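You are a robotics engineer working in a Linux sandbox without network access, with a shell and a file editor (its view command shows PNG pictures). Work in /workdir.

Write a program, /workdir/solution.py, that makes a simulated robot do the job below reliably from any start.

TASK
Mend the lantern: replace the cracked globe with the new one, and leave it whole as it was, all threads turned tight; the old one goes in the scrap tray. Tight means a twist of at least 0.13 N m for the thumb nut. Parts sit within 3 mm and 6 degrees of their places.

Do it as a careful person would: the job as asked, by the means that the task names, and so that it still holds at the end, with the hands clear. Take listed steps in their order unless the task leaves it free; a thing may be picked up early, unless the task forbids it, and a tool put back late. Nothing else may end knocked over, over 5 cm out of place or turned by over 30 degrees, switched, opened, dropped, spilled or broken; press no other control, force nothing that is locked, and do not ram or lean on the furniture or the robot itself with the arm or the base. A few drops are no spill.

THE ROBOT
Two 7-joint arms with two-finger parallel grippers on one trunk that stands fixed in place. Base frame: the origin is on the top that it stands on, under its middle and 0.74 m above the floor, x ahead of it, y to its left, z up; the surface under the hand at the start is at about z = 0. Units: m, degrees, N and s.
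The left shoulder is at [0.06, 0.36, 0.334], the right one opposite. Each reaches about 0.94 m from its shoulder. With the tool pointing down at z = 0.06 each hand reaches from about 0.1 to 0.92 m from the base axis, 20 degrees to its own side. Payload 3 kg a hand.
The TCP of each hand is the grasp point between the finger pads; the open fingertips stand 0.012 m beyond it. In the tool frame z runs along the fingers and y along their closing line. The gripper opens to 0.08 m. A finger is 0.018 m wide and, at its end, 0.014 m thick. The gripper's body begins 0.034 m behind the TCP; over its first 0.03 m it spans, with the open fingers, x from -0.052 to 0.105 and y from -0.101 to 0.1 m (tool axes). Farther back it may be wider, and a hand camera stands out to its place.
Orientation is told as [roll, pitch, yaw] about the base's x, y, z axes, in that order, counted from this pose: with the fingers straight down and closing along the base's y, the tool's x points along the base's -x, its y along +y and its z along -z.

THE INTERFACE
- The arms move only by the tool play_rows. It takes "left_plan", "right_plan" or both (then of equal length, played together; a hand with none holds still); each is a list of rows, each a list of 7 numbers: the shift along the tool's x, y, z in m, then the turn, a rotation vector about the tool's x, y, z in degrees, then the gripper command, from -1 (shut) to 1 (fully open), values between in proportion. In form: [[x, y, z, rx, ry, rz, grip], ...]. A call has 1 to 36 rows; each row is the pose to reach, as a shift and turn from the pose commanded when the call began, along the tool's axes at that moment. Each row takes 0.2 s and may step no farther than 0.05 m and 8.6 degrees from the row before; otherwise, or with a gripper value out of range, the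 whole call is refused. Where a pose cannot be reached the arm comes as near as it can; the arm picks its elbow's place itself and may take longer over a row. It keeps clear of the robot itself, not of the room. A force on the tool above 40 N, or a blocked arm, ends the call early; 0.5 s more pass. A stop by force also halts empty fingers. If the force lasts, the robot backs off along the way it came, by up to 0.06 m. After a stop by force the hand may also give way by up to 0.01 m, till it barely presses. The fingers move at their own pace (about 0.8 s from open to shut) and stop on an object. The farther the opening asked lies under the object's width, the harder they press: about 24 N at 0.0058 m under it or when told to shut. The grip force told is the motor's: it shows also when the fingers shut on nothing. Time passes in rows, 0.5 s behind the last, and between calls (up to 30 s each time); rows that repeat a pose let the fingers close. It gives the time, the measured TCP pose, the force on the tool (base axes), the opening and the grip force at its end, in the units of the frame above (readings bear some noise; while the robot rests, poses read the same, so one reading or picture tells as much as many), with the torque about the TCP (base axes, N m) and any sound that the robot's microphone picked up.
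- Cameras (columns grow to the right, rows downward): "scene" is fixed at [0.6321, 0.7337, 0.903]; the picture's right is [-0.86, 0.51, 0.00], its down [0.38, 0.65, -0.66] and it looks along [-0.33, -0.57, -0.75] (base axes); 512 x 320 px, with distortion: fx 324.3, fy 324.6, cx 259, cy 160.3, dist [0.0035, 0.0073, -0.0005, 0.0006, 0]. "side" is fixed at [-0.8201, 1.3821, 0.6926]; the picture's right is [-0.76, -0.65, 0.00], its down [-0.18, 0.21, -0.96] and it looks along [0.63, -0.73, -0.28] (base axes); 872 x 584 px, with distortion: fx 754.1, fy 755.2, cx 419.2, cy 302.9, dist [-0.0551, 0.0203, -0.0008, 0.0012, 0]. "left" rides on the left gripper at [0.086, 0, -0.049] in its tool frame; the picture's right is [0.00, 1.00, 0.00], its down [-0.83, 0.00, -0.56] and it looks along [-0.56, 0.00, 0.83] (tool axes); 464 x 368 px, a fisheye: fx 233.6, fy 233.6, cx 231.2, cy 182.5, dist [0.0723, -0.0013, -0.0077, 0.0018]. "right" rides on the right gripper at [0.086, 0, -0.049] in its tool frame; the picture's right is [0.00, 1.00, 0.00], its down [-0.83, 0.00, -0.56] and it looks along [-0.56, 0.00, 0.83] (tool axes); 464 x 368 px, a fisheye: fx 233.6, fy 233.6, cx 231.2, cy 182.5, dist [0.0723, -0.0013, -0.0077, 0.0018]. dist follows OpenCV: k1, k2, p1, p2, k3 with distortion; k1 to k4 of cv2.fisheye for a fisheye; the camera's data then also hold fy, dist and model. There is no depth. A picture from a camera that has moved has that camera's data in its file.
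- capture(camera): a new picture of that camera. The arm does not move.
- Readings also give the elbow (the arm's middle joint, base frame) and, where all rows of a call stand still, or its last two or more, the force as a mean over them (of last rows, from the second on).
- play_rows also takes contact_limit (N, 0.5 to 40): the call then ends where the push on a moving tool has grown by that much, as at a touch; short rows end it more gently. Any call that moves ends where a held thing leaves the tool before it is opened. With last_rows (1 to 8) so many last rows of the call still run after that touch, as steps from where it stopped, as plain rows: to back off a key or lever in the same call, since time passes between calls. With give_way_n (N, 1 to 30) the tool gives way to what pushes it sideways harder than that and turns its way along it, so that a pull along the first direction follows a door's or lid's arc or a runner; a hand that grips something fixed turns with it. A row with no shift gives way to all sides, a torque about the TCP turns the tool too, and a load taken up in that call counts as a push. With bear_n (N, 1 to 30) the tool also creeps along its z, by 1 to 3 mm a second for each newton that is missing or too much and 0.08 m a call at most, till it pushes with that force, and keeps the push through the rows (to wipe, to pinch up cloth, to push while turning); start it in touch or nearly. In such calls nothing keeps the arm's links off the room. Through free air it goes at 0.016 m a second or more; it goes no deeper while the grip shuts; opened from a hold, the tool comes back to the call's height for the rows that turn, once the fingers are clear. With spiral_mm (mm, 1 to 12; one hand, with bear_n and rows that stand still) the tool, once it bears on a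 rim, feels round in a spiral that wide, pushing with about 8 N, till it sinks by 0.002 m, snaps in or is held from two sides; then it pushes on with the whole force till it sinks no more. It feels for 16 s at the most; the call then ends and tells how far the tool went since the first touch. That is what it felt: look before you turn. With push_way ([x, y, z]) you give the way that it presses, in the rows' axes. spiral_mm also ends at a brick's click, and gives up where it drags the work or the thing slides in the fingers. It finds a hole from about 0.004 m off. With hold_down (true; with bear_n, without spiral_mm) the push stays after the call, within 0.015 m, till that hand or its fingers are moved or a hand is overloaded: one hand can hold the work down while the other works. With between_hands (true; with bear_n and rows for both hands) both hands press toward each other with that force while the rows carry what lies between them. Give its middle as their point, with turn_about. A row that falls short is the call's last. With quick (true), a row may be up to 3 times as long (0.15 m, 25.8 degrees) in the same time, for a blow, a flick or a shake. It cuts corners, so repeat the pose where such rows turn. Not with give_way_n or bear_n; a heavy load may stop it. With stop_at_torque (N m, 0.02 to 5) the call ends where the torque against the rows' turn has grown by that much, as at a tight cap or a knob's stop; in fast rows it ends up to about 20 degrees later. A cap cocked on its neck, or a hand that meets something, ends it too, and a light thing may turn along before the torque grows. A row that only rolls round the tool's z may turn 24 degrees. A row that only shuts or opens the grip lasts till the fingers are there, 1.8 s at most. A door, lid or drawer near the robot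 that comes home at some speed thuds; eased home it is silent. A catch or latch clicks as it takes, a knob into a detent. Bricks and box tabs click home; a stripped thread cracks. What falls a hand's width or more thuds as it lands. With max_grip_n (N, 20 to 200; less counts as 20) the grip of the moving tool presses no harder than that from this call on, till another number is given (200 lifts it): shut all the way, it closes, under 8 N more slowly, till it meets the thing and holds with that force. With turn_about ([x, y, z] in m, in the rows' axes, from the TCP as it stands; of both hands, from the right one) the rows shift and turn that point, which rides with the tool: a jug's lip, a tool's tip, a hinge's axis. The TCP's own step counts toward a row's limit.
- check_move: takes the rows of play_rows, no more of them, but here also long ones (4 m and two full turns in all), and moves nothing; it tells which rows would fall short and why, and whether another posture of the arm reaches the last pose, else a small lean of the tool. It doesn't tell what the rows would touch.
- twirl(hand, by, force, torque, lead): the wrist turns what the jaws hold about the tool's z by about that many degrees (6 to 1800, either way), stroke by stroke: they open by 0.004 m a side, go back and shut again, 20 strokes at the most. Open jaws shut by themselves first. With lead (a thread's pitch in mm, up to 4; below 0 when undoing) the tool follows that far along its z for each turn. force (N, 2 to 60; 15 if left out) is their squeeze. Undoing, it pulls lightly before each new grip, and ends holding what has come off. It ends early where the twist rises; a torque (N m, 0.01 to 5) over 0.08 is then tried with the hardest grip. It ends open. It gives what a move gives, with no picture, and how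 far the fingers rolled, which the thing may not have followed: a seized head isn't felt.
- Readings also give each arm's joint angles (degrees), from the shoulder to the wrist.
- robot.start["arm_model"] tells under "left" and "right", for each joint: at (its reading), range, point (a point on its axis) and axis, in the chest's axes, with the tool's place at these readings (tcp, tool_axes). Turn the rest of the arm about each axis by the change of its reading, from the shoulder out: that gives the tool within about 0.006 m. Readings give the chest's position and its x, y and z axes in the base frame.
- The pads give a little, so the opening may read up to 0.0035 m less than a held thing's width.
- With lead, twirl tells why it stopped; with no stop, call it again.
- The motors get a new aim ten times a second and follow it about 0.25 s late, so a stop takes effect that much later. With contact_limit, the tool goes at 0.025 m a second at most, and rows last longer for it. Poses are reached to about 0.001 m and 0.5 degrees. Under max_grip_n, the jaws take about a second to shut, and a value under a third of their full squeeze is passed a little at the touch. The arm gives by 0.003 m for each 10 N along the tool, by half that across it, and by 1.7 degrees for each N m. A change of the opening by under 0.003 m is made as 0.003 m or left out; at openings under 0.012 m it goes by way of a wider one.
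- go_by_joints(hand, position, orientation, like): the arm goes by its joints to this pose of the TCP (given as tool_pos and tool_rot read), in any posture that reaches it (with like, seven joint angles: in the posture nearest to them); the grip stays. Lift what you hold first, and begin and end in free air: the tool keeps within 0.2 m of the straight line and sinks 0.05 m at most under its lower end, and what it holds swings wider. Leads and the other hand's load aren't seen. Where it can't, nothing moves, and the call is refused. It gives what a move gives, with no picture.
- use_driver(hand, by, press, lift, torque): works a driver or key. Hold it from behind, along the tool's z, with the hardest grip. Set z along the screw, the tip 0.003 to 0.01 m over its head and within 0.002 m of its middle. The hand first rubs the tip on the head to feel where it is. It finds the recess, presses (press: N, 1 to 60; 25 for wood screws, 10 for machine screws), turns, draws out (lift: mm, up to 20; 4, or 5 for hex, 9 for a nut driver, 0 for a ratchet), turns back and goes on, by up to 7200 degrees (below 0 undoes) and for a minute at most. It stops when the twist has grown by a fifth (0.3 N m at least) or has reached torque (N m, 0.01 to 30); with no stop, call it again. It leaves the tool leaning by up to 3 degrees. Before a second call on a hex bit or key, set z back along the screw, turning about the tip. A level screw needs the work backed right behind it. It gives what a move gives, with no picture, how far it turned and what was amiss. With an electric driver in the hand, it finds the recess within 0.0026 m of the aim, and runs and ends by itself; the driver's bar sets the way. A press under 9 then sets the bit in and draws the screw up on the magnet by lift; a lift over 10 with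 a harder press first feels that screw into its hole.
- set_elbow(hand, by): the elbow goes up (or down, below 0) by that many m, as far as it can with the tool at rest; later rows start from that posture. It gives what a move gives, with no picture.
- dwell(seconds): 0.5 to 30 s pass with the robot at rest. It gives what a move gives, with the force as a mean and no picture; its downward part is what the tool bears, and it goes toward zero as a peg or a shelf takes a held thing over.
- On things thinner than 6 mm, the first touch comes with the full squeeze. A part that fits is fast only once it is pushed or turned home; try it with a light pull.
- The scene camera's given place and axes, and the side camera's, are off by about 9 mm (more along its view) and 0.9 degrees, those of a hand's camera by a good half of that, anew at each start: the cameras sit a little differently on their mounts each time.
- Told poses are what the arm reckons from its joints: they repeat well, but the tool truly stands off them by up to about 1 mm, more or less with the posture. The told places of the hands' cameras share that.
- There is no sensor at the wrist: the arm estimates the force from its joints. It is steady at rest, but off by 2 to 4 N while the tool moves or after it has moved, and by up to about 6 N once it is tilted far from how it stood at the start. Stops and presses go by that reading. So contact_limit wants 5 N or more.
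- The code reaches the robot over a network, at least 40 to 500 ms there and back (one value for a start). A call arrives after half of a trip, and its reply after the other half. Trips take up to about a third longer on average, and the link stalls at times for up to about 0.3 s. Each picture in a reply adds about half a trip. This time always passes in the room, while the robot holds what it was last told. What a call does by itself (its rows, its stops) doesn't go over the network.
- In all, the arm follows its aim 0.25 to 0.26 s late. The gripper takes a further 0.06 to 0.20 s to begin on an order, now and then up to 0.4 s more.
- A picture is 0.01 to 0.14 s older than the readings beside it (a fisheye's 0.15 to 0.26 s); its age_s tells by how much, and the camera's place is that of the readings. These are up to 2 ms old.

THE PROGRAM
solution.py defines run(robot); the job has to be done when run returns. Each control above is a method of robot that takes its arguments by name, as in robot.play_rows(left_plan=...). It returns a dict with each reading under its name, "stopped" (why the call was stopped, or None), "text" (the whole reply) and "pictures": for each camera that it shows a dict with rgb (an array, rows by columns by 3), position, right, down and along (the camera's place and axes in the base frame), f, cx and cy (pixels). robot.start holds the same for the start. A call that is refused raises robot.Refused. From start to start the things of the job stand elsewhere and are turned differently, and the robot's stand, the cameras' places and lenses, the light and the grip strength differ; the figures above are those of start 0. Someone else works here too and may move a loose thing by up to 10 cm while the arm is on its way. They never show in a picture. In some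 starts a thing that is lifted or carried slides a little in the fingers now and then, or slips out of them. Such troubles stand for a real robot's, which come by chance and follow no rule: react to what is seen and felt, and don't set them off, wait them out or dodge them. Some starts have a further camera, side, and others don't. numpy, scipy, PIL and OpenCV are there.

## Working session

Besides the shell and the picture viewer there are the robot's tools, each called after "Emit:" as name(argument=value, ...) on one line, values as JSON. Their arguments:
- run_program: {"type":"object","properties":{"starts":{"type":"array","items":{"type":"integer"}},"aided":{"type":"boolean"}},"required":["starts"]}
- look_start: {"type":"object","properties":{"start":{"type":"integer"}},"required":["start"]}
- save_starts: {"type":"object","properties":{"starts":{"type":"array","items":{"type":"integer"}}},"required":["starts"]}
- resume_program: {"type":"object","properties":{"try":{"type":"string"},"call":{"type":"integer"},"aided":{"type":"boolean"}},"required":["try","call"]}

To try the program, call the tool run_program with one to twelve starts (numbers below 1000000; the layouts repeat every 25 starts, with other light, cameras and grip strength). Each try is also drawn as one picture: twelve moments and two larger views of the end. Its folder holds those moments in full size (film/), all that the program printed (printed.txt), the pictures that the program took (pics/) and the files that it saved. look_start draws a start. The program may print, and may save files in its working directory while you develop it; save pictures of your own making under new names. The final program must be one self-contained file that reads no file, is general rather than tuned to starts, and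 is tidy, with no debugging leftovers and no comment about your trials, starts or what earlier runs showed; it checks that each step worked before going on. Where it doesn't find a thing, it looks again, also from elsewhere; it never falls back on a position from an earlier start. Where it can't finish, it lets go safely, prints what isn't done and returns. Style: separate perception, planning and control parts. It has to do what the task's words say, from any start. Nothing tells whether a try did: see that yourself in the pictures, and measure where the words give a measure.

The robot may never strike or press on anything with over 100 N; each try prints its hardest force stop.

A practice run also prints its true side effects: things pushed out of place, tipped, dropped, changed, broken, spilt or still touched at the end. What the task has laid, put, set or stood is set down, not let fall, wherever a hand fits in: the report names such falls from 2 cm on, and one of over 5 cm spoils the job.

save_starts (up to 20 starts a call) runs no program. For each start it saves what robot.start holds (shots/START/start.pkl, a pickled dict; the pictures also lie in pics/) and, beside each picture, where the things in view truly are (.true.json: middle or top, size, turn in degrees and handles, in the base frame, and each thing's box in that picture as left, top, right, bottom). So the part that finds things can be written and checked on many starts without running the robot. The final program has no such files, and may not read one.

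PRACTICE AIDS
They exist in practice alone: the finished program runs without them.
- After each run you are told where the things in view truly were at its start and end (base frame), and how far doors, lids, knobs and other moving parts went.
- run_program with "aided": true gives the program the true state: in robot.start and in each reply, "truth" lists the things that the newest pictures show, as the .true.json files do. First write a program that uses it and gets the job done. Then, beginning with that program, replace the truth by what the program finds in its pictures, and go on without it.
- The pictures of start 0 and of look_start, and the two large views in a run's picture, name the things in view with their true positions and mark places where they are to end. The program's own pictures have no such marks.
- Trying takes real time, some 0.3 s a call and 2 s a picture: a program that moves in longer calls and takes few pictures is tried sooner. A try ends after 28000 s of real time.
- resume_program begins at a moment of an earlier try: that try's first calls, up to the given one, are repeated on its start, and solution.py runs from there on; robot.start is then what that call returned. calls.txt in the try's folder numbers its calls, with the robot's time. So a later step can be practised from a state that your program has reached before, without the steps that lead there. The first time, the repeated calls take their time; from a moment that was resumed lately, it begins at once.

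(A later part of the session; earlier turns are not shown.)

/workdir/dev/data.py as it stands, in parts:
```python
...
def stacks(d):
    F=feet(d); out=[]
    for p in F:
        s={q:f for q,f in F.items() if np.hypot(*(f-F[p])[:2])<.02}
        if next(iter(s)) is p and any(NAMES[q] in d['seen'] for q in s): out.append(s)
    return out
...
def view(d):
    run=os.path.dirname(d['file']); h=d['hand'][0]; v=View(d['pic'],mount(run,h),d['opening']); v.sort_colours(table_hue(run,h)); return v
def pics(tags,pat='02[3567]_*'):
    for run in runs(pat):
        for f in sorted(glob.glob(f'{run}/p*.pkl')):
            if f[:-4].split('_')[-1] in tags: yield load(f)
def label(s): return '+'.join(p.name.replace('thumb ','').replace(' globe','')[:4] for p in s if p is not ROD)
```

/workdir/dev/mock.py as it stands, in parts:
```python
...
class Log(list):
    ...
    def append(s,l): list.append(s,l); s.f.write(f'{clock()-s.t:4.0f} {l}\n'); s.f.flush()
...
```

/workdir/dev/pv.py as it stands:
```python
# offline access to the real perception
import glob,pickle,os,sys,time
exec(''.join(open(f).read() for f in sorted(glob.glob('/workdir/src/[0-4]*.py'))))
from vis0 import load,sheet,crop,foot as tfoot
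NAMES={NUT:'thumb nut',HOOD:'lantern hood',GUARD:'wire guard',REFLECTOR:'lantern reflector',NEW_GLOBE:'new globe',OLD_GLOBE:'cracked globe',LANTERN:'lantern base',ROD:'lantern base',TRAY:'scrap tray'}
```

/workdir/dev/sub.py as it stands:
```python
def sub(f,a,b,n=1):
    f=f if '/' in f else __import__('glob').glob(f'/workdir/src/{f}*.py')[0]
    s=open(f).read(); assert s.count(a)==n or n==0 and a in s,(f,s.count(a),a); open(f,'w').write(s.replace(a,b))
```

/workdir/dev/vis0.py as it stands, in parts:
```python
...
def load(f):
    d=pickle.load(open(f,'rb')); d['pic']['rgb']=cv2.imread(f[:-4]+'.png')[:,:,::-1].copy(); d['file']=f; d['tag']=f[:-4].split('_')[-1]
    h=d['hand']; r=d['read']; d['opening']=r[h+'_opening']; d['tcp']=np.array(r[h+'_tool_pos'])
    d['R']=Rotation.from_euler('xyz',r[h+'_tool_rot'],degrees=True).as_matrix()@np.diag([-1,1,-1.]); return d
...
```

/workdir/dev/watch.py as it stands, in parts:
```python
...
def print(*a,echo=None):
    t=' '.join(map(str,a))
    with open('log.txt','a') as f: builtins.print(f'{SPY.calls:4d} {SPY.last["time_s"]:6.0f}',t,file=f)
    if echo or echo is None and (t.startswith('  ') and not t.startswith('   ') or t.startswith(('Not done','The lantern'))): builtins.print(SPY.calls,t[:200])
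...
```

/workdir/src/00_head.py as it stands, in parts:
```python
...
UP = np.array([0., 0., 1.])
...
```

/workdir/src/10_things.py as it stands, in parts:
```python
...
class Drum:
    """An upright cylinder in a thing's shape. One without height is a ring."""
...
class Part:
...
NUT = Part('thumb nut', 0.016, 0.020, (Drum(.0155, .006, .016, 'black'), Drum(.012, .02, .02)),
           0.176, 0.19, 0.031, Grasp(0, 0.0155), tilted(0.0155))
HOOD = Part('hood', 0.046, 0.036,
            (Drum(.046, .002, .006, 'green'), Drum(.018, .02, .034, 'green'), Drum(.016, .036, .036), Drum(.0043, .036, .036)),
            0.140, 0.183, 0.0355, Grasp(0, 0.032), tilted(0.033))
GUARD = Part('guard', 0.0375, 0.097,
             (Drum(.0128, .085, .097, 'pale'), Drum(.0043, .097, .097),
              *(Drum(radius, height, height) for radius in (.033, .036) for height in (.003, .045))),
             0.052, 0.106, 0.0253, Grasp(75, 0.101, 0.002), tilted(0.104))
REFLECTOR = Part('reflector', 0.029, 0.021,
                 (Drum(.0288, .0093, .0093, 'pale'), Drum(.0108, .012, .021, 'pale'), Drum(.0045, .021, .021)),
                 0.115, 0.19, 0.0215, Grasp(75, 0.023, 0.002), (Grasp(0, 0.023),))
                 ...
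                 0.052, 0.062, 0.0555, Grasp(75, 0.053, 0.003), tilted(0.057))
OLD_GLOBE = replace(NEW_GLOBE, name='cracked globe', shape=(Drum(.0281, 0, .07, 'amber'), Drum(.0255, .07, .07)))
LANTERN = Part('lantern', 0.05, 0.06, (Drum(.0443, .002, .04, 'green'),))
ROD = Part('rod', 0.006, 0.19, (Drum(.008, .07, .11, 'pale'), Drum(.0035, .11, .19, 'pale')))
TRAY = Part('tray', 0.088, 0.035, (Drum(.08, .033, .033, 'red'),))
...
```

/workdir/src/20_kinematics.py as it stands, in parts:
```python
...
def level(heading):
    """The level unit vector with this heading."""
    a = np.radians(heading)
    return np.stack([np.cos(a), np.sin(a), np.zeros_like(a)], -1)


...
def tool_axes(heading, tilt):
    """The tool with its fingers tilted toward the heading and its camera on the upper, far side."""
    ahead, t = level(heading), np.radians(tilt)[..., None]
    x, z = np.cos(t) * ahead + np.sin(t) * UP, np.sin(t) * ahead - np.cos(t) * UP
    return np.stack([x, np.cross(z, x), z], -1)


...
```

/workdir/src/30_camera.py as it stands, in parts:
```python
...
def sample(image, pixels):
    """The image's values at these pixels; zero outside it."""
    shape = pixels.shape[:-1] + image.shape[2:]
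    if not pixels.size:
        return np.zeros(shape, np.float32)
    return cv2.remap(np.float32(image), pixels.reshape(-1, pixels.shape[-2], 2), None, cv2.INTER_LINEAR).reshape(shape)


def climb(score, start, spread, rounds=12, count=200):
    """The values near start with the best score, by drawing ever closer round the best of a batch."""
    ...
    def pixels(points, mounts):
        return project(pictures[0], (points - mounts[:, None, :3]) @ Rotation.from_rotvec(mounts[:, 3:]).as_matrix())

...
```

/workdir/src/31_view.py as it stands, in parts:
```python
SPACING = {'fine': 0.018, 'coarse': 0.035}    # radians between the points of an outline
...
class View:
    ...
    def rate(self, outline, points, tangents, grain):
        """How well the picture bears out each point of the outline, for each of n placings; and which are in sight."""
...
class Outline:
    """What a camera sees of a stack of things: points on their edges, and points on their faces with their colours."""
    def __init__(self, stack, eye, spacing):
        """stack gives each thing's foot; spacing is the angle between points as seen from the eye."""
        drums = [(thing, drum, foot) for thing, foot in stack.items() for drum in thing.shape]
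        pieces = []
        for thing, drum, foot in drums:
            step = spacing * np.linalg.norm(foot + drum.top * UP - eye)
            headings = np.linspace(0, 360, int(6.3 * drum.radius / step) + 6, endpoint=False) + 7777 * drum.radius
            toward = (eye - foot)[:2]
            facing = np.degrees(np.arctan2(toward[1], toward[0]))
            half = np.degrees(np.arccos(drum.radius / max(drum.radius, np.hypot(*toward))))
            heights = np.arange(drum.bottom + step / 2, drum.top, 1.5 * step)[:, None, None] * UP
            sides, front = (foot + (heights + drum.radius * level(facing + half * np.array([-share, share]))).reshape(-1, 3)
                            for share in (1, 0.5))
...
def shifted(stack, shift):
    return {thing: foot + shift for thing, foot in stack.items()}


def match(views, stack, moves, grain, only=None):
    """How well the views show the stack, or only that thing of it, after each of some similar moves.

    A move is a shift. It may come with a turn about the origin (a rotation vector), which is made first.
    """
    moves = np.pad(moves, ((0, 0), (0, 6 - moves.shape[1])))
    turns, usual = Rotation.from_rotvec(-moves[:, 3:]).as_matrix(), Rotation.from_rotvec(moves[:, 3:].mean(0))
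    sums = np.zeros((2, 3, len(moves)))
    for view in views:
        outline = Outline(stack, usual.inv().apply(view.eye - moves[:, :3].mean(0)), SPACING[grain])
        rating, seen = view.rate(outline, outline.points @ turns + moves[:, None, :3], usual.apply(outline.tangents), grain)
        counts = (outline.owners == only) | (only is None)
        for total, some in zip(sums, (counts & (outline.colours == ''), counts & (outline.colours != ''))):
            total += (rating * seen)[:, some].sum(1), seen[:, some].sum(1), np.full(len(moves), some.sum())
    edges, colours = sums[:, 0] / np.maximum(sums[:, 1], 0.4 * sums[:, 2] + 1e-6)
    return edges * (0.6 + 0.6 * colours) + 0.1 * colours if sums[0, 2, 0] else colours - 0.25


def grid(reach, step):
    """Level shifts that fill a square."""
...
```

```bash
cd /workdir; cat build.sh; cat dev/watch.py; cat dev/walk.py; cat dev/t_reg.py; cat dev/data.py; ls dev runs | tr '\n' ' '
```

```text
#!/bin/bash
# build.sh [dev files...] -> solution.py
cd /workdir; cat src/*.py "$@" > solution.py
# dev harness: the real program, with a log that compares its estimates with the truth (when aided)
import pickle,builtins,traceback
SPY=None
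def print(*a,echo=None):
    t=' '.join(map(str,a))
    with open('log.txt','a') as f: builtins.print(f'{SPY.calls:4d} {SPY.last["time_s"]:6.0f}',t,file=f)
    if echo or echo is None and (t.startswith('  ') and not t.startswith('   ') or t.startswith(('Not done','The lantern'))): builtins.print(SPY.calls,t[:200])
NAMES={'thumb nut':'thumb nut','hood':'lantern hood','guard':'wire guard','reflector':'lantern reflector','new globe':'new globe','cracked globe':'cracked globe','lantern':'lantern base','rod':'lantern base','tray':'scrap tray'}
class Spy:
    def __init__(s,robot):
        s.r=robot; s.Refused=robot.Refused; s.start=s.last=robot.start; s.truth={}; s.seen=set(); s.n=s.calls=0; s.job=None; s.file=''; s.note(robot.start)
    def note(s,rep):
        t=rep.get('truth')
        if t:
            t=t['things'] if isinstance(t,dict) else t; s.seen={x['name'] for x in t}
            for x in t: s.truth[x['name']]=x
    def __getattr__(s,name):
        def f(**kw):
            s.calls+=1; rep=getattr(s.r,name)(**kw); s.note(rep)
            if rep.get('stopped'): print('      [stop]',name,rep['stopped'][:110])
            if rep.get('heard'): print('      [heard]',rep['heard'])
            if name=='capture':
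                c=kw['camera']; s.n+=1; fs=[x.name for x in traceback.extract_stack()]; H=s.job.handler
                tag=next((t for t,k in(('survey','look_round'),('seek','look_down'),('held','right_load'),('lift','draw_off'),('left','leave'),('look','approach'),('stroke','wind_up'),('base','close_in')) if k in fs),'x')
                s.file=f'p{s.n:03d}_{c[0]}_{tag}'; pic=rep['pictures'][c]; cv2.imwrite(s.file+'.png',pic['rgb'][:,:,::-1])
                meta=dict(feet={k.name:v for k,v in H.world.feet.items()},part=H.load and H.load.part.name,load=H.load and {k.name:v+H.load.foot() for k,v in H.load.stack.items()})
                pickle.dump(dict(pic={k:v for k,v in pic.items() if k!='rgb'},truth=dict(s.truth),seen=s.seen,hand=c,meta=meta,read={k:v for k,v in s.last.items() if k not in('pictures','truth','text','arm_model')}),open(s.file+'.pkl','wb'))
                for p,g in H.world.feet.items():
                    f=true_foot(p); t=s.truth.get(NAMES[p.name],{})
                    if f is not None and NAMES[p.name] in s.seen and p is not ROD and (np.linalg.norm(f-g)>(.012 if p is TRAY else .007) or t.get('tilt',0)>2): print('      [truth]',s.file,p.name,'off',mm(f-g),'tilt',t.get('tilt'))
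            else: s.last=rep
            return rep
        return f
def mm(v): return (np.asarray(v)*1e3).round(1).tolist()
def true_foot(part):
    t=SPY.truth.get(NAMES[part.name])
    if t is None: return None
    c=np.array(t['centre'],float)
    if part is TRAY: return c*LEVEL
    if part in(LANTERN,ROD):
        a=np.radians(t['yaw']); return np.array([c[0]-.003*np.cos(a),c[1]-.003*np.sin(a),0])
    return c-part.height/2*UP
def wrap(cls,name,after,before=None):
    old=getattr(cls,name)
    def new(s,*a,**k):
        b=before and before(s,*a,**k); r=old(s,*a,**k); after(s,r,b,*a,**k); return r
    setattr(cls,name,new)
def yaws():
    T=SPY.truth
    return f"base {T['lantern base']['yaw']} nut {T['thumb nut']['yaw']} rel {(T['thumb nut']['yaw']-T['lantern base']['yaw'])%360} z {T['thumb nut']['centre'][2]}" if 'thumb nut' in T and 'lantern base' in T else ''
_find=Sight.find
def find(views,stack,shifts,others=(),grain='fine'):
    r=_find(views,stack,shifts,others,grain); p=min(stack,key=lambda p:stack[p][2]); f=true_foot(p); top=max(stack,key=lambda q:stack[q][2]+q.height*(q is not ROD))
    print('      find',SPY.file,p.name,len(stack),*(['NONE'] if r is None else ['shift',mm(r),'q',match(views,stack,r[None],grain)[0].round(2),'top',match(views,stack,r[None],grain,top)[0].round(2),'err',f is not None and mm((stack[p]+r-f)[:2])])); return r
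Sight.find=staticmethod(find)
_hold=Sight.hold
def hold(view,stack):
    r=_hold(view,stack); p=next(iter(stack)); f=true_foot(p)
    print('      hold',SPY.file,p.name,mm(r[0]),'lean',round(r[1],1),'true',f is not None and (mm(f-stack[p]),SPY.truth[NAMES[p.name]]['tilt'])); return r
Sight.hold=staticmethod(hold)
wrap(Handler,'approach',lambda *a:0,lambda s,part,plan:print('    ',plan.hand,'tilt',plan.grasp.tilt,'hd',plan.heading,'goal',plan.goal is not None and plan.goal.round(2),'merit',round(plan.merit,1)))
wrap(Handler,'sink',lambda s,r,b,goal,meeting:print('      sink gap',mm(r),'off',mm(s.load.foot()-goal),'force',s.load.arm.force))
wrap(Handler,'carry',lambda *a:0,lambda s,way:print('     carry high',way['high'],'turn',way['turn'],'goal',way['goal'].round(3)))
wrap(Handler,'recover',lambda s,r,b:print('     recovered; missing',[p.name for p in s.missing],'load',s.load and s.load.part.name))
wrap(Arm,'seek_hole',lambda s,r,b:print('      seek_hole',mm(s.point-b),SPY.last['text'][:0]),lambda s:s.point)
_fallen=Sight.find_fallen
def find_fallen(views,part,places,leans,grain):
    r=_fallen(views,part,places,leans,grain); t=SPY.truth.get(NAMES[part.name],{})
    print('      fallen',SPY.file,part.name,grain,len(places),[(round(q,2),p[:3].round(3).tolist(),p[3:].round().tolist()) for q,p in r[:3]],'true',t.get('centre'),t.get('tilt'),t.get('yaw')); return r
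Sight.find_fallen=staticmethod(find_fallen)
wrap(Thread,'stroke',lambda s,r,b,turn,pressed=False:print('      stroke',round(turn),'undone',round(s.undone),'twist',round(r,2),'before:',yaws()))
wrap(Thread,'undo',lambda s,r,b:print('    undone',round(s.undone),yaws()))
wrap(Thread,'tighten',lambda s,r,b:print('    tight',round(s.undone),'from',b,'to',yaws(),echo=bool(SPY.truth)),lambda s:yaws())
wrap(Job,'look_over',lambda s,r,b:print('    spots',{p.name:f[:2].round(2).tolist() for p,f in s.spots.items()}))
def run(robot):
    global SPY
    SPY=Spy(robot); SPY.job=Job(SPY)
    try: SPY.job.run()
    except Exception: print('CRASH',traceback.format_exc()[-900:],echo=True)
from pv import *
for run in sorted(glob.glob(f'../runs/{sys.argv[1]}_*')):
    last=None; out=[]
    for f in sorted(glob.glob(run+'/p*_stroke.pkl')):
        d=pickle.load(open(f,'rb')); n=int(os.path.basename(f)[1:4]); t=d['truth']['thumb nut']; b=d['truth']['lantern base']
        if last is None or n>last+6: out.append([])
        out[-1].append((*t['centre'][:2],b['yaw'],d['hand'][0],d['read'][d['hand']+'_tool_pos'][:2])); last=n
    print(run[8:])
    for o in out:
        a=np.array([x[:3] for x in o]); e=np.array([x[4] for x in o])[1:]-a[:-1,:2]
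        print('  ',o[0][3],len(o),'step mm',' '.join(f'{x:.0f}' for x in np.linalg.norm(np.diff(a[:,:2],axis=0),axis=1)*1e3),'| total',((a[-1,:2]-a[0,:2])*1e3).round(),'yaw',round(wrapped(a[-1,2]-a[0,2])),'tcp-true',(e.mean(0)*1e3).round(1),(e.std(0)*1e3).round(1))
from data import *
import collections
pat=sys.argv[1]; R=collections.defaultdict(list); rng=np.random.default_rng(0); S=Sight.__new__(Sight)
for d in pics(('look','left','preview'),pat):
    v=view(d); aim=v.tcp+.04*v.tool_axes[:,2]; ss=[s for s in stacks(d) if all(f is not None for f in s.values())]
    if not ss: continue
    s=min(ss,key=lambda s:np.hypot(*(next(iter(s.values()))-aim)[:2]))
    if np.hypot(*(next(iter(s.values()))-aim)[:2])>.1 or TRAY in s and len(s)==1: continue
    off=rng.uniform(-.03,.03,3)*LEVEL; t=time.time()
    oth=[(p,f) for p,f in feet(d).items() if p not in s and f is not None]
    r=Sight.find([v],shifted(s,off),AROUND if 'AROUND' in dir() else grid(.132,.004),oth); t=time.time()-t
    top=max(s,key=lambda q:s[q][2]+q.height*(q is not ROD))
    if r is None: print('NONE',d['file'][14:],label(s)); continue
    e=(r+off)*1e3; q=match([v],shifted(s,off),r[None],'fine')[0]; qt=match([v],shifted(s,(off+r)),np.zeros((1,3)),'fine',top)[0]
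    R[label(s)].append((np.hypot(*e[:2]),q,qt,t))
    if np.hypot(*e[:2])>2.5 or qt<.42: print(d['file'][14:],label(s),e.round(1),q.round(2),qt.round(2))
for k,r in R.items(): r=np.array(r); print(f'{k:34s}',len(r),'err',np.percentile(r[:,0],[50,90,100]).round(1),'q',np.percentile(r[:,1],[0,10,50]).round(2),'top',np.percentile(r[:,2],[0,10,50]).round(2),'t',r[:,3].mean().round(1))
from pv import *
def runs(pat='02[3567]_*'): return sorted(glob.glob('/workdir/runs/'+pat))
MC=pickle.load(open('mounts2.pkl','rb')) if os.path.exists('mounts2.pkl') else {}
def mount(run,h):
    if (run,h) not in MC:
        ps=[load(f)['pic'] for f in sorted(glob.glob(f'{run}/p*_{h}_survey.pkl'))[:4]]
        MC[run,h]=find_mount(ps) if ps else None; pickle.dump(MC,open('mounts2.pkl','wb'))
    return MC[run,h]
def feet(d):
    o={}
    for p,n in NAMES.items():
        t=d['truth'].get(n)
        if t is None and p is TRAY and 'lamp scrap' in d['truth']: t=dict(centre=d['truth']['lamp scrap']['top'])
        if t is None or t.get('tilt',0)>0: continue
        if p is TRAY: o[p]=np.array(t['centre'][:2]+[0.])
        else: o[p]=tfoot(dict(d,seen={n}),n)
    return o
def stacks(d):
    F=feet(d); out=[]
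    for p in F:
        s={q:f for q,f in F.items() if np.hypot(*(f-F[p])[:2])<.02}
        if next(iter(s)) is p and any(NAMES[q] in d['seen'] for q in s): out.append(s)
    return out
def table_hue(run,h):
    key=(run,h,'t')
    if key not in MC:
        g=np.moveaxis(np.mgrid[.15:.45:.01,-.35:.35:.01,0:1],0,-1).reshape(-1,3); T=[]
        for f in glob.glob(f'{run}/p*_{h}_survey.pkl'):
            d=load(f); v=View(d['pic'],mount(run,h),d['opening']); U=v.pixels(g); T.append(sample(v.hue,U)[sample(v.clear,U)>.99])
        T=np.concatenate(T); t=np.median(T,0)
        for _ in range(5): t=T[np.linalg.norm(T-t,axis=1)<.1].mean(0)
        MC[key]=t; pickle.dump(MC,open('mounts2.pkl','wb'))
    return MC[key]
def view(d):
    run=os.path.dirname(d['file']); h=d['hand'][0]; v=View(d['pic'],mount(run,h),d['opening']); v.sort_colours(table_hue(run,h)); return v
def pics(tags,pat='02[3567]_*'):
    for run in runs(pat):
        for f in sorted(glob.glob(f'{run}/p*.pkl')):
            if f[:-4].split('_')[-1] in tags: yield load(f)
def label(s): return '+'.join(p.name.replace('thumb ','').replace(' globe','')[:4] for p in s if p is not ROD)
dev: aided.py base.py cal1.py cal2.py col.py data.py devlib.py e1.py e10.py e11.py e12.py e13.py e14.py e2.py e3.py e4.py e5.py e6.py e7.py e8.py e9.py f1.py f2.py f3.py f4.py f5.py f6.py feas.py find.pkl fing.pkl fing0.py fing1.py fing2.py fing3.py fing4.py fing5.py fingfit.pkl g1.py g2.py kin.py lay.py lay2.py m2.py maps.pkl mock.py mod1.py mont.py mounts0.pkl mounts1.pkl mounts2.pkl ov.py prof.py pv.py rebuild.py s1.py shapes0.py sub.py sum.sh t_col.py t_find.py t_find2.py t_held.py t_map.py t_map0.py t_mount.py t_paper.py t_reg.py t_shape.py tw.py tw2.py vis0.py walk.py watch.py zoom.py  runs: 003_start0 004_start0 005_start0 006_start0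 007_start0 008_start0 009_start0 010_start0 011_start0 012_start0 013_start0 014_start0 015_start0 016_start0 017_start0 018_start0 019_start0 020_start1 020_start18 020_start22 020_start8 021_start0 022_start0 022_start2 023_start0 023_start2 023_start3 024_start2 024_start3 024_start4 024_start5 024_start6 024_start9 025_start10 025_start4 025_start5 025_start6 025_start7 025_start9 026_start4 027_start1 027_start10 027_start11 027_start12 027_start13 027_start14 027_start15 027_start5 027_start6 027_start7 027_start8 027_start9 028_start0 028_start10 028_start11 028_start12 028_start14 028_start2 028_start5 028_start7 029_start5 030_start5 031_start0 032_start0 032_start10 032_start11 032_start12 032_start14 032_start18 032_start2 032_start21 032_start22 032_start5 032_start7 032_start8 
```

```bash
cd /workdir; cat dev/m2.py dev/pv.py dev/rebuild.py
```

```text
import sys,cv2,numpy as np,glob,os
# m2.py cols scale glob[:x0,y0,x1,y1]...
cols=int(sys.argv[1]);k=float(sys.argv[2]);ims=[]
for n in sys.argv[3:]:
    crop=None
    if ':' in n: n,c=n.split(':'); crop=list(map(int,c.split(',')))
    for f in sorted(glob.glob(n if n.endswith('.png') else n+'.png')):
        im=cv2.imread(f)
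        if crop: im=im[crop[1]:crop[3],crop[0]:crop[2]]
        im=cv2.resize(im,None,fx=k,fy=k,interpolation=cv2.INTER_CUBIC if k>1 else cv2.INTER_AREA)
        cv2.putText(im,f.split('/')[-2].replace('start','s')+'/'+os.path.basename(f)[:-4] if '/' in f else f,(3,14),0,0.45,(255,255,0),1); ims.append(im)
H=max(i.shape[0] for i in ims);W=max(i.shape[1] for i in ims)
rows=-(-len(ims)//cols);out=np.zeros((H*rows,W*cols,3),np.uint8)
for i,im in enumerate(ims): out[i//cols*H:i//cols*H+im.shape[0],i%cols*W:i%cols*W+im.shape[1]]=im
cv2.imwrite('/workdir/pics/m.png',out)
# offline access to the real perception
import glob,pickle,os,sys,time
exec(''.join(open(f).read() for f in sorted(glob.glob('/workdir/src/[0-4]*.py'))))
from vis0 import load,sheet,crop,foot as tfoot
NAMES={NUT:'thumb nut',HOOD:'lantern hood',GUARD:'wire guard',REFLECTOR:'lantern reflector',NEW_GLOBE:'new globe',OLD_GLOBE:'cracked globe',LANTERN:'lantern base',ROD:'lantern base',TRAY:'scrap tray'}
# rebuild the program's world from a run's pictures: world(run, picture number)
from data import *
exec(open('/workdir/src/50_control.py').read())
BY={p.name:p for p in NAMES}
def world(run,n=None):
    run=glob.glob(f'/workdir/runs/{run}')[0]; fs=sorted(glob.glob(run+'/p*.pkl')); ds=[load(f) for f in fs[:9]]
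    views=[view(d) for d in ds[:8]]; top=table_top(views); F={BY[k]:v for k,v in ds[8]['meta']['feet'].items()}
    H=clutter_heights(views,top,F); W=World(H,top); W.H=H; W.top=top
    d=load(fs[-1] if n is None else fs[n-1]); return W.changed({BY[k]:v for k,v in d['meta']['feet'].items()}),d
def draw(W,f='/workdir/pics/m.png',extra=()):
    im=cv2.applyColorMap(np.uint8(W.H/.28*255),cv2.COLORMAP_VIRIDIS); im[~W.top]//=2; im[trunk_distance(map_points())<=0]=200
    im=cv2.resize(im,None,fx=5,fy=5,interpolation=0); px=lambda p:tuple(int(x) for x in ((p[:2]-MAP_CORNER)/MAP_CELL*5+2)[::-1])
    for p,g in W.feet.items(): cv2.circle(im,px(g),int(p.radius*500),(255,255,255),1)
    for g in extra: cv2.circle(im,px(g),2,(0,0,255),-1)
    im=im[::-1,::-1]; f and cv2.imwrite(f,im); return im
```

```bash
cd /workdir/dev; grep -h "not to be seen" -B2 ../runs/032_start{2,8,11,12,18,21}/log.txt | cut -c1-170 | head -40
```

```text
 315    540       find p047_r_base lantern 3 shift [0.1, 0.7, -0.7] q 0.44 top 0.31 err [1.6, 3.1]
 317    543       find p048_r_base lantern 3 shift [-0.2, -0.2, -0.6] q 0.42 top 0.32 err [1.3, 2.9]
 317    543   the new globe is not to be seen
--
 323    557       find p050_r_base lantern 3 shift [-0.8, 0.4, -0.8] q 0.44 top 0.3 err [1.5, 3.1]
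 325    560       find p051_r_base lantern 3 shift [0.3, -0.3, -0.9] q 0.41 top 0.3 err [1.8, 2.8]
 325    560   the new globe is not to be seen
--
 332    576       find p053_r_base lantern 3 shift [-0.5, 0.2, -0.6] q 0.43 top 0.3 err [1.7, 3.1]
 334    578       find p054_r_base lantern 3 shift [-0.1, -0.3, -0.6] q 0.41 top 0.32 err [1.6, 2.8]
 334    578   the new globe is not to be seen
--
 339    590       find p056_r_base lantern 3 shift [-1.1, 0.7, -0.8] q 0.42 top 0.33 err [1.2, 3.3]
 341    593       find p057_r_base lantern 3 shift [-0.2, -0.6, -1.1] q 0.39 top 0.35 err [1.0, 2.7]
 341    593   the new globe is not to be seen
--
 552    887       sink gap 0.3 off [0.9, -0.7, 0.3] force [ 0.1 -0.7  4.1]
 555    890       find p077_r_left lantern 3 shift [0.6, -0.2, -0.4] q 0.46 top 0.33 err [0.2, 0.7]
 555    890   the new globe is not to be seen
--
 570    928       find p079_l_base lantern 3 shift [-3.1, 3.9, -0.3] q 0.38 top 0.27 err [-3.1, 4.7]
 572    931       find p080_l_base lantern 3 NONE
 572    931   the lantern is not to be seen
--
 587    965       find p082_r_base lantern 3 shift [1.0, 0.2, -1.0] q 0.44 top 0.21 err [0.5, 0.5]
 589    967       find p083_r_base lantern 3 shift [-0.6, 0.0, -0.6] q 0.44 top 0.24 err [-0.1, 0.5]
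 589    967   the new globe is not to be seen
--
 630   1059       sink gap 0.2 off [-0.0, 0.3, 0.2] force [ 0.8 -0.6  4.3]
 633   1062       find p093_r_left lantern 3 shift [-0.0, 0.2, -0.8] q 0.47 top 0.35 err [-0.2, 0.8]
 633   1062   the new globe is not to be seen
--
 640   1079       find p095_r_base lantern 3 shift [0.3, -0.4, -1.2] q 0.43 top 0.22 err [0.1, 0.1]
 642   1082       find p096_r_base lantern 3 shift [-0.1, 0.6, -0.5] q 0.45 top 0.25 err [-0.0, 0.7]
 642   1082   the new globe is not to be seen
--
 722   1268       sink gap -0.1 off [0.1, -0.2, -0.1] force [ 1.6 -1.9  5.6]
 725   1271       find p110_r_left lantern 3 shift [0.0, 0.4, -0.7] q 0.48 top 0.36 err [-0.2, 1.0]
 725   1271   the new globe is not to be seen
--
```

```bash
cd /workdir/dev; for s in 2 8 11 12 18 21; do echo $s $(grep -h "not to be seen" -B1 ../runs/032_start$s/log.txt | grep -o 'p[0-9]*_[lr]_[a-z]*' | head -3); done; python3 m2.py 3 1 ../runs/032_start2/p047_r_base ../runs/032_start2/p048_r_base ../runs/032_start8/p077_r_left ../runs/032_start8/p079_l_base ../runs/032_start8/p080_l_base ../runs/032_start8/p083_r_base
```

```text
2 p048_r_base p051_r_base p054_r_base
8 p077_r_left p080_l_base p083_r_base
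11 p045_r_base
12 p044_l_base p047_l_base
18 p062_l_base
21 p057_l_left p067_r_left p070_l_base
```

View /workdir/pics/m.png

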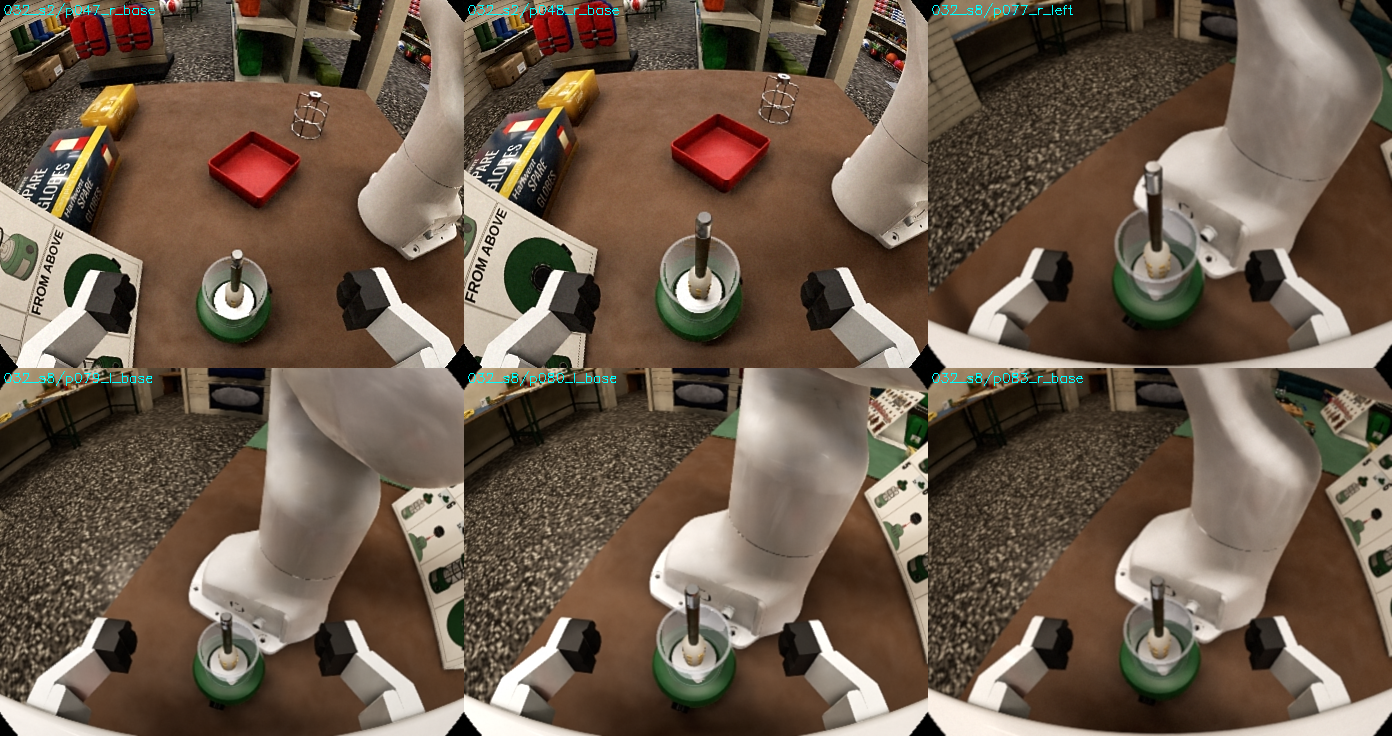

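```bash
cd /workdir/dev; cat > ov2.py <<'E'
from data import *
def overlay(f,stack=None,k=4,R=55,shift=True):
    d=load(glob.glob(f'/workdir/runs/{f}*.pkl')[0]); v=view(d)
    if stack is None:
        aim=v.tcp+.04*v.tool_axes[:,2]; ss=[s for s in stacks(d) if all(f is not None for f in s.values())]
        stack=min(ss,key=lambda s:np.hypot(*(next(iter(s.values()))-aim)[:2]))
        r=climb(lambda m:match([v],stack,m,'fine'),np.zeros(3),[.002,.002,.001],8,80); stack=shifted(stack,r)
    o=Outline(stack,v.eye,SPACING['fine']); r,seen=v.rate(o,o.points[None],o.tangents,'fine'); U=v.pixels(o.points)
    c=np.int32((U.min(0)+U.max(0))/2); im=cv2.copyMakeBorder(d['pic']['rgb'][:,:,::-1],R,R,R,R,0)[c[1]:c[1]+2*R,c[0]:c[0]+2*R]
    im=cv2.resize(im,None,fx=k,fy=k,interpolation=cv2.INTER_CUBIC); im2=im.copy()
    for u,q,col in zip(U,r[0],o.colours):
        p=tuple(np.int32((u-c+R+.5)*k).tolist()); g=np.clip(q,0,1); colr=(0,int(255*g),int(255*(1-g)))
        cv2.circle(im2,p,2,colr,-1) if not col else cv2.rectangle(im2,(p[0]-2,p[1]-2),(p[0]+2,p[1]+2),colr,1)
    return np.vstack([im,im2])
if __name__=='__main__':
    cv2.imwrite('/workdir/pics/m.png',np.hstack([overlay(f) for f in sys.argv[1:]]))
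E
python3 ov2.py 032_start2/p048 032_start8/p077 032_start8/p083 032_start21/p057
```

```text
(no output)
```

View /workdir/pics/m.png

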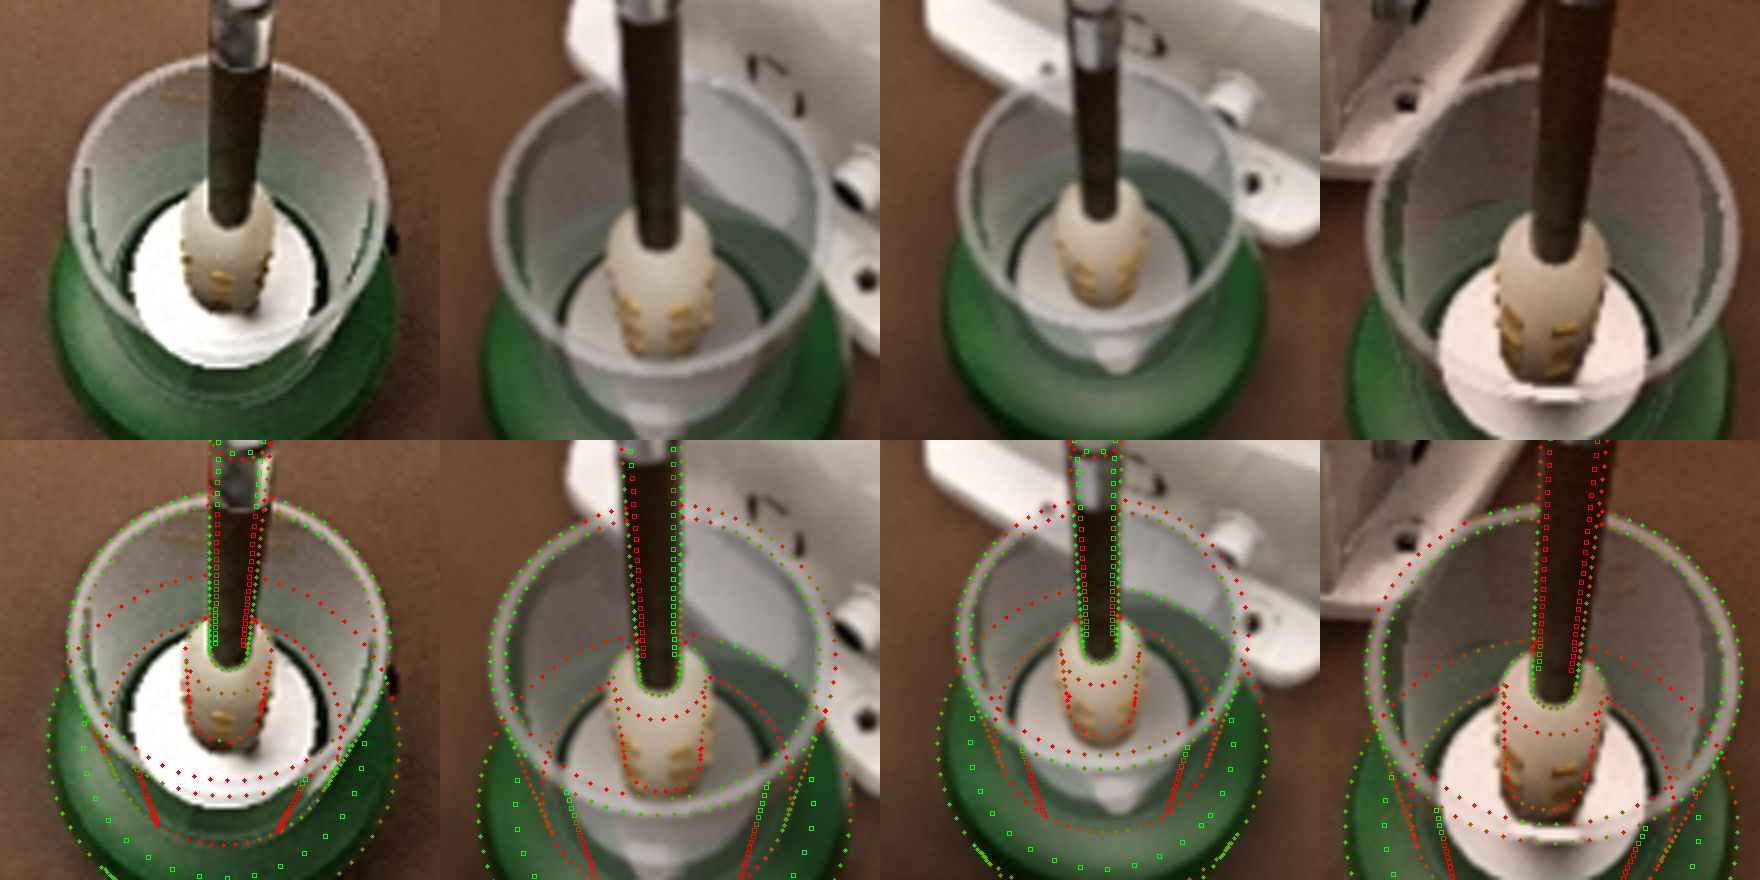

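```bash
cd /workdir/dev; cat > t_ring.py <<'E'
from data import *
rs=np.arange(.002,.05,.0005); zs=np.arange(0,.195,.001); hs=np.arange(0,360,8.)
acc={}
for d in pics(('look','left','base','lift'),'032_*'):
    ss=[s for s in stacks(d) if LANTERN in s and all(f is not None for f in s.values())]
    if not ss or len(ss[0])>3 or OLD_GLOBE in ss[0]: continue
    s=ss[0]; v=view(d)
    if np.hypot(*(s[LANTERN]-v.tcp)[:2])>.1: continue
    r=climb(lambda m:match([v],s,m,'fine')-.01*(m[:,2]/.002)**2,np.zeros(3),[.002,.002,.001],8,80); f=s[LANTERN]+r
    P=f+rs[:,None,None,None]*level(hs)[None,None]+zs[None,:,None,None]*UP; T=level(hs+90)
    U=v.pixels(P); x,y=np.moveaxis(v.pixels(P+.001*T)-U,-1,0); D=np.stack([y*y-x*x,-2*x*y],-1)/(x*x+y*y+1e-9)[...,None]
    e=(sample(v.edges['fine'],U.reshape(len(rs),-1,2)).reshape(U.shape)*D).sum(-1); c=sample(v.clear,U.reshape(len(rs),-1,2)).reshape(e.shape)
    acc.setdefault(len(s),[]).append((e*c).sum(-1)/(c.sum(-1)+5))
ims=[]
for k,a in acc.items():
    m=np.mean(a,0); print(k,len(a)); pk=(m==ndimage.maximum_filter(m,5))&(m>.33)
    for i,j in zip(*np.nonzero(pk)): print('  r',rs[i].round(4),'z',zs[j].round(3),m[i,j].round(2))
    ims.append(cv2.resize(cv2.applyColorMap(np.uint8(np.clip(m.T[::-1]/.8,0,1)*255),cv2.COLORMAP_VIRIDIS),None,fx=2,fy=4,interpolation=0))
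cv2.imwrite('/workdir/pics/m.png',np.hstack(ims))
E
python3 t_ring.py
```

```text
2 40
  r 0.003 z 0.19 0.46
  r 0.0035 z 0.112 0.41
  r 0.0215 z 0.059 0.58
  r 0.0245 z 0.048 0.43
  r 0.0405 z 0.049 0.53
  r 0.0445 z 0.039 0.44
3 100
  r 0.003 z 0.191 0.39
  r 0.0035 z 0.113 0.39
  r 0.021 z 0.06 0.46
  r 0.028 z 0.122 0.43
  r 0.0405 z 0.05 0.34
```

```bash
cd /workdir/dev; python3 - <<'E'
from sub import sub
sub('10',"""LANTERN = Part('lantern', 0.05, 0.06, (Drum(.0443, .002, .04, 'green'),))
ROD = Part('rod', 0.006, 0.19, (Drum(.008, .07, .11, 'pale'), Drum(.0035, .11, .19, 'pale')))""",
"""LANTERN = Part('lantern', 0.05, 0.06, (Drum(.0443, .002, .04, 'green'), Drum(.0405, .049, .049), Drum(.0213, .0595, .0595)))
ROD = Part('rod', 0.006, 0.19, (Drum(.0035, .112, .19),))""")
sub('31',"""        drums = [(thing, drum, foot) for thing, foot in stack.items() for drum in thing.shape]
""","""        drums = [(thing, drum, foot) for thing, foot in stack.items()
                 for drum in (GLOBE_RIM if thing is NEW_GLOBE and LANTERN in stack else thing.shape)]
""")
sub('10',"""OLD_GLOBE = replace""","""GLOBE_RIM = (Drum(.0281, .07, .07), Drum(.0255, .07, .07))    # all of the clear globe that shows before the lantern
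OLD_GLOBE = replace""")
sub('31',"""    edges, colours = sums[:, 0] / np.maximum(sums[:, 1], 0.4 * sums[:, 2] + 1e-6)
    return edges * (0.6 + 0.6 * colours) + 0.1 * colours if sums[0, 2, 0] else colours - 0.25
""","""    edges, colours = sums[:, 0] / np.maximum(sums[:, 1], 0.4 * sums[:, 2] + 1e-6)
    if sums[:, 2, 0].all():
        return edges * (0.6 + 0.6 * colours) + 0.1 * colours
    return 1.2 * edges if sums[0, 2, 0] else colours - 0.25
""")
E
cat > t_top.py <<'E'
from data import *
import collections
R=collections.defaultdict(list); N=collections.defaultdict(list); rng=np.random.default_rng(0)
def nxt(s):
    if LANTERN not in s: return None
    if NEW_GLOBE not in s and OLD_GLOBE not in s: return NEW_GLOBE
    return next((p for p in (REFLECTOR,GUARD,HOOD,NUT) if p not in s),None)
def fit(v,s): return climb(lambda m:match([v],s,m,'fine')-.01*(m[:,2]/.002)**2,np.zeros(3),[.002,.002,.001],8,80)
for d in pics(('look','left','base','preview'),sys.argv[1]):
    ss=[s for s in stacks(d) if LANTERN in s and all(f is not None for f in s.values())]
    if not ss: continue
    s=ss[0]; v=view(d)
    if np.hypot(*(s[LANTERN]-v.tcp-.04*v.tool_axes[:,2])[:2])>.1: continue
    top=max(s,key=lambda q:s[q][2]+q.height*(q is not ROD)); r=fit(v,s); z=np.zeros((1,3))
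    q,qt=match([v],s,r[None],'fine')[0],match([v],shifted(s,r),z,'fine',top)[0]
    R[label(s)].append((np.hypot(*r[:2])*1e3,q,qt))
    if qt<.4 and top.fit or q<.4: print(d['file'][14:],label(s),q.round(2),qt.round(2))
    p=nxt(s)
    if p:
        t=s|{p:s[LANTERN]+p.seat*UP}; r=fit(v,t); N[label(t)].append((match([v],t,r[None],'fine')[0],match([v],shifted(t,r),z,'fine',p)[0]))
for k,r in R.items():
    r=np.array(r); n=np.array(N.get(k,[(0,0)])); print(f'{k:32s}',len(r),'err',np.percentile(r[:,0],[50,90,100]).round(1),'q',np.percentile(r[:,1],[0,10,50]).round(2),'top',np.percentile(r[:,2],[0,10,50]).round(2),'NEG',len(n),np.percentile(n[:,1],[50,90,100]).round(2))
E
time python3 t_top.py '032_*'
```

```text
032_start0/p056_l_base.pkl guar+refl+new+lant 0.38 0.45
032_start7/p054_r_look.pkl guar+refl+crac+lant 0.4 0.56
032_start8/p115_r_base.pkl new+lant 0.51 0.38
032_start8/p131_r_base.pkl new+lant 0.5 0.36
032_start8/p132_r_base.pkl new+lant 0.5 0.38
032_start8/p134_r_base.pkl new+lant 0.5 0.34
032_start8/p135_r_base.pkl new+lant 0.51 0.39
nut+hood+guar+refl+crac+lant     50 err [1.8 2.6 2.9] q [0.58 0.63 0.67] top [0.45 0.48 0.58] NEG 1 [0. 0. 0.]
hood+guar+refl+crac+lant         10 err [1.6 2.2 2.3] q [0.61 0.63 0.64] top [0.69 0.72 0.75] NEG 1 [0. 0. 0.]
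guar+refl+crac+lant              11 err [2.  2.8 3.9] q [0.4  0.41 0.43] top [0.46 0.49 0.53] NEG 1 [0. 0. 0.]
refl+crac+lant                   22 err [1.2 2.5 3. ] q [0.49 0.55 0.6 ] top [0.5  0.55 0.58] NEG 1 [0. 0. 0.]
lant                             40 err [1.7 2.1 3. ] q [0.61 0.63 0.67] top [0.66 0.68 0.7 ] NEG 1 [0. 0. 0.]
new+lant                         100 err [1.2 2.4 3.2] q [0.42 0.45 0.51] top [0.34 0.44 0.57] NEG 1 [0. 0. 0.]
refl+new+lant                    16 err [1.2 2.7 3.6] q [0.52 0.55 0.64] top [0.47 0.51 0.56] NEG 1 [0. 0. 0.]
guar+refl+new+lant               17 err [1.6 2.5 2.9] q [0.38 0.42 0.47] top [0.44 0.46 0.5 ] NEG 1 [0. 0. 0.]
hood+guar+refl+new+lant          17 err [1.6 2.7 3. ] q [0.63 0.64 0.68] top [0.7  0.72 0.75] NEG 1 [0. 0. 0.]
nut+hood+guar+refl+new+lant      29 err [1.6 2.5 3. ] q [0.62 0.63 0.68] top [0.46 0.52 0.6 ] NEG 1 [0. 0. 0.]
nut+hood+guar+crac+lant          2 err [1.3 1.3 1.3] q [0.6  0.61 0.62] top [0.41 0.41 0.43] NEG 1 [0. 0. 0.]
hood+guar+crac+lant              1 err [1.3 1.3 1.3] q [0.65 0.65 0.65] top [0.72 0.72 0.72] NEG 1 [0. 0. 0.]
nut+hood+guar+new+lant           1 err [0.7 0.7 0.7] q [0.7 0.7 0.7] top [0.61 0.61 0.61] NEG 1 [0. 0. 0.]
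real	1m6.356s
user	1m3.791s
sys	0m1.072s
```

```bash
cd /workdir/dev; sed -i 's/N\[label(t)\]/N[label({q:0 for q in NAMES if q in t})]/' t_top.py; time python3 t_top.py '032_*' | grep err;  python3 ov2.py 032_start8/p134 032_start0/p056 032_start7/p054 032_start8/p115
```

```text
nut+hood+guar+refl+crac+lant     50 err [1.8 2.6 2.9] q [0.58 0.63 0.67] top [0.45 0.48 0.58] NEG 12 [-0.01  0.01  0.01]
hood+guar+refl+crac+lant         10 err [1.6 2.2 2.3] q [0.61 0.63 0.64] top [0.69 0.72 0.75] NEG 12 [0.05 0.06 0.07]
guar+refl+crac+lant              11 err [2.  2.8 3.9] q [0.4  0.41 0.43] top [0.46 0.49 0.53] NEG 22 [0.24 0.33 0.37]
refl+crac+lant                   22 err [1.2 2.5 3. ] q [0.49 0.55 0.6 ] top [0.5  0.55 0.58] NEG 1 [0. 0. 0.]
lant                             40 err [1.7 2.1 3. ] q [0.61 0.63 0.67] top [0.66 0.68 0.7 ] NEG 1 [0. 0. 0.]
new+lant                         100 err [1.2 2.4 3.2] q [0.42 0.45 0.51] top [0.34 0.44 0.57] NEG 40 [0.   0.07 0.08]
refl+new+lant                    16 err [1.2 2.7 3.6] q [0.52 0.55 0.64] top [0.47 0.51 0.56] NEG 100 [0.29 0.39 0.44]
guar+refl+new+lant               17 err [1.6 2.5 2.9] q [0.38 0.42 0.47] top [0.44 0.46 0.5 ] NEG 16 [0.26 0.31 0.34]
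hood+guar+refl+new+lant          17 err [1.6 2.7 3. ] q [0.63 0.64 0.68] top [0.7  0.72 0.75] NEG 17 [0.04 0.06 0.08]
nut+hood+guar+refl+new+lant      29 err [1.6 2.5 3. ] q [0.62 0.63 0.68] top [0.46 0.52 0.6 ] NEG 18 [-0.01  0.02  0.03]
nut+hood+guar+crac+lant          2 err [1.3 1.3 1.3] q [0.6  0.61 0.62] top [0.41 0.41 0.43] NEG 1 [0. 0. 0.]
hood+guar+crac+lant              1 err [1.3 1.3 1.3] q [0.65 0.65 0.65] top [0.72 0.72 0.72] NEG 1 [0. 0. 0.]
nut+hood+guar+new+lant           1 err [0.7 0.7 0.7] q [0.7 0.7 0.7] top [0.61 0.61 0.61] NEG 1 [0. 0. 0.]
real	1m3.599s
user	1m1.607s
sys	0m1.109s
```

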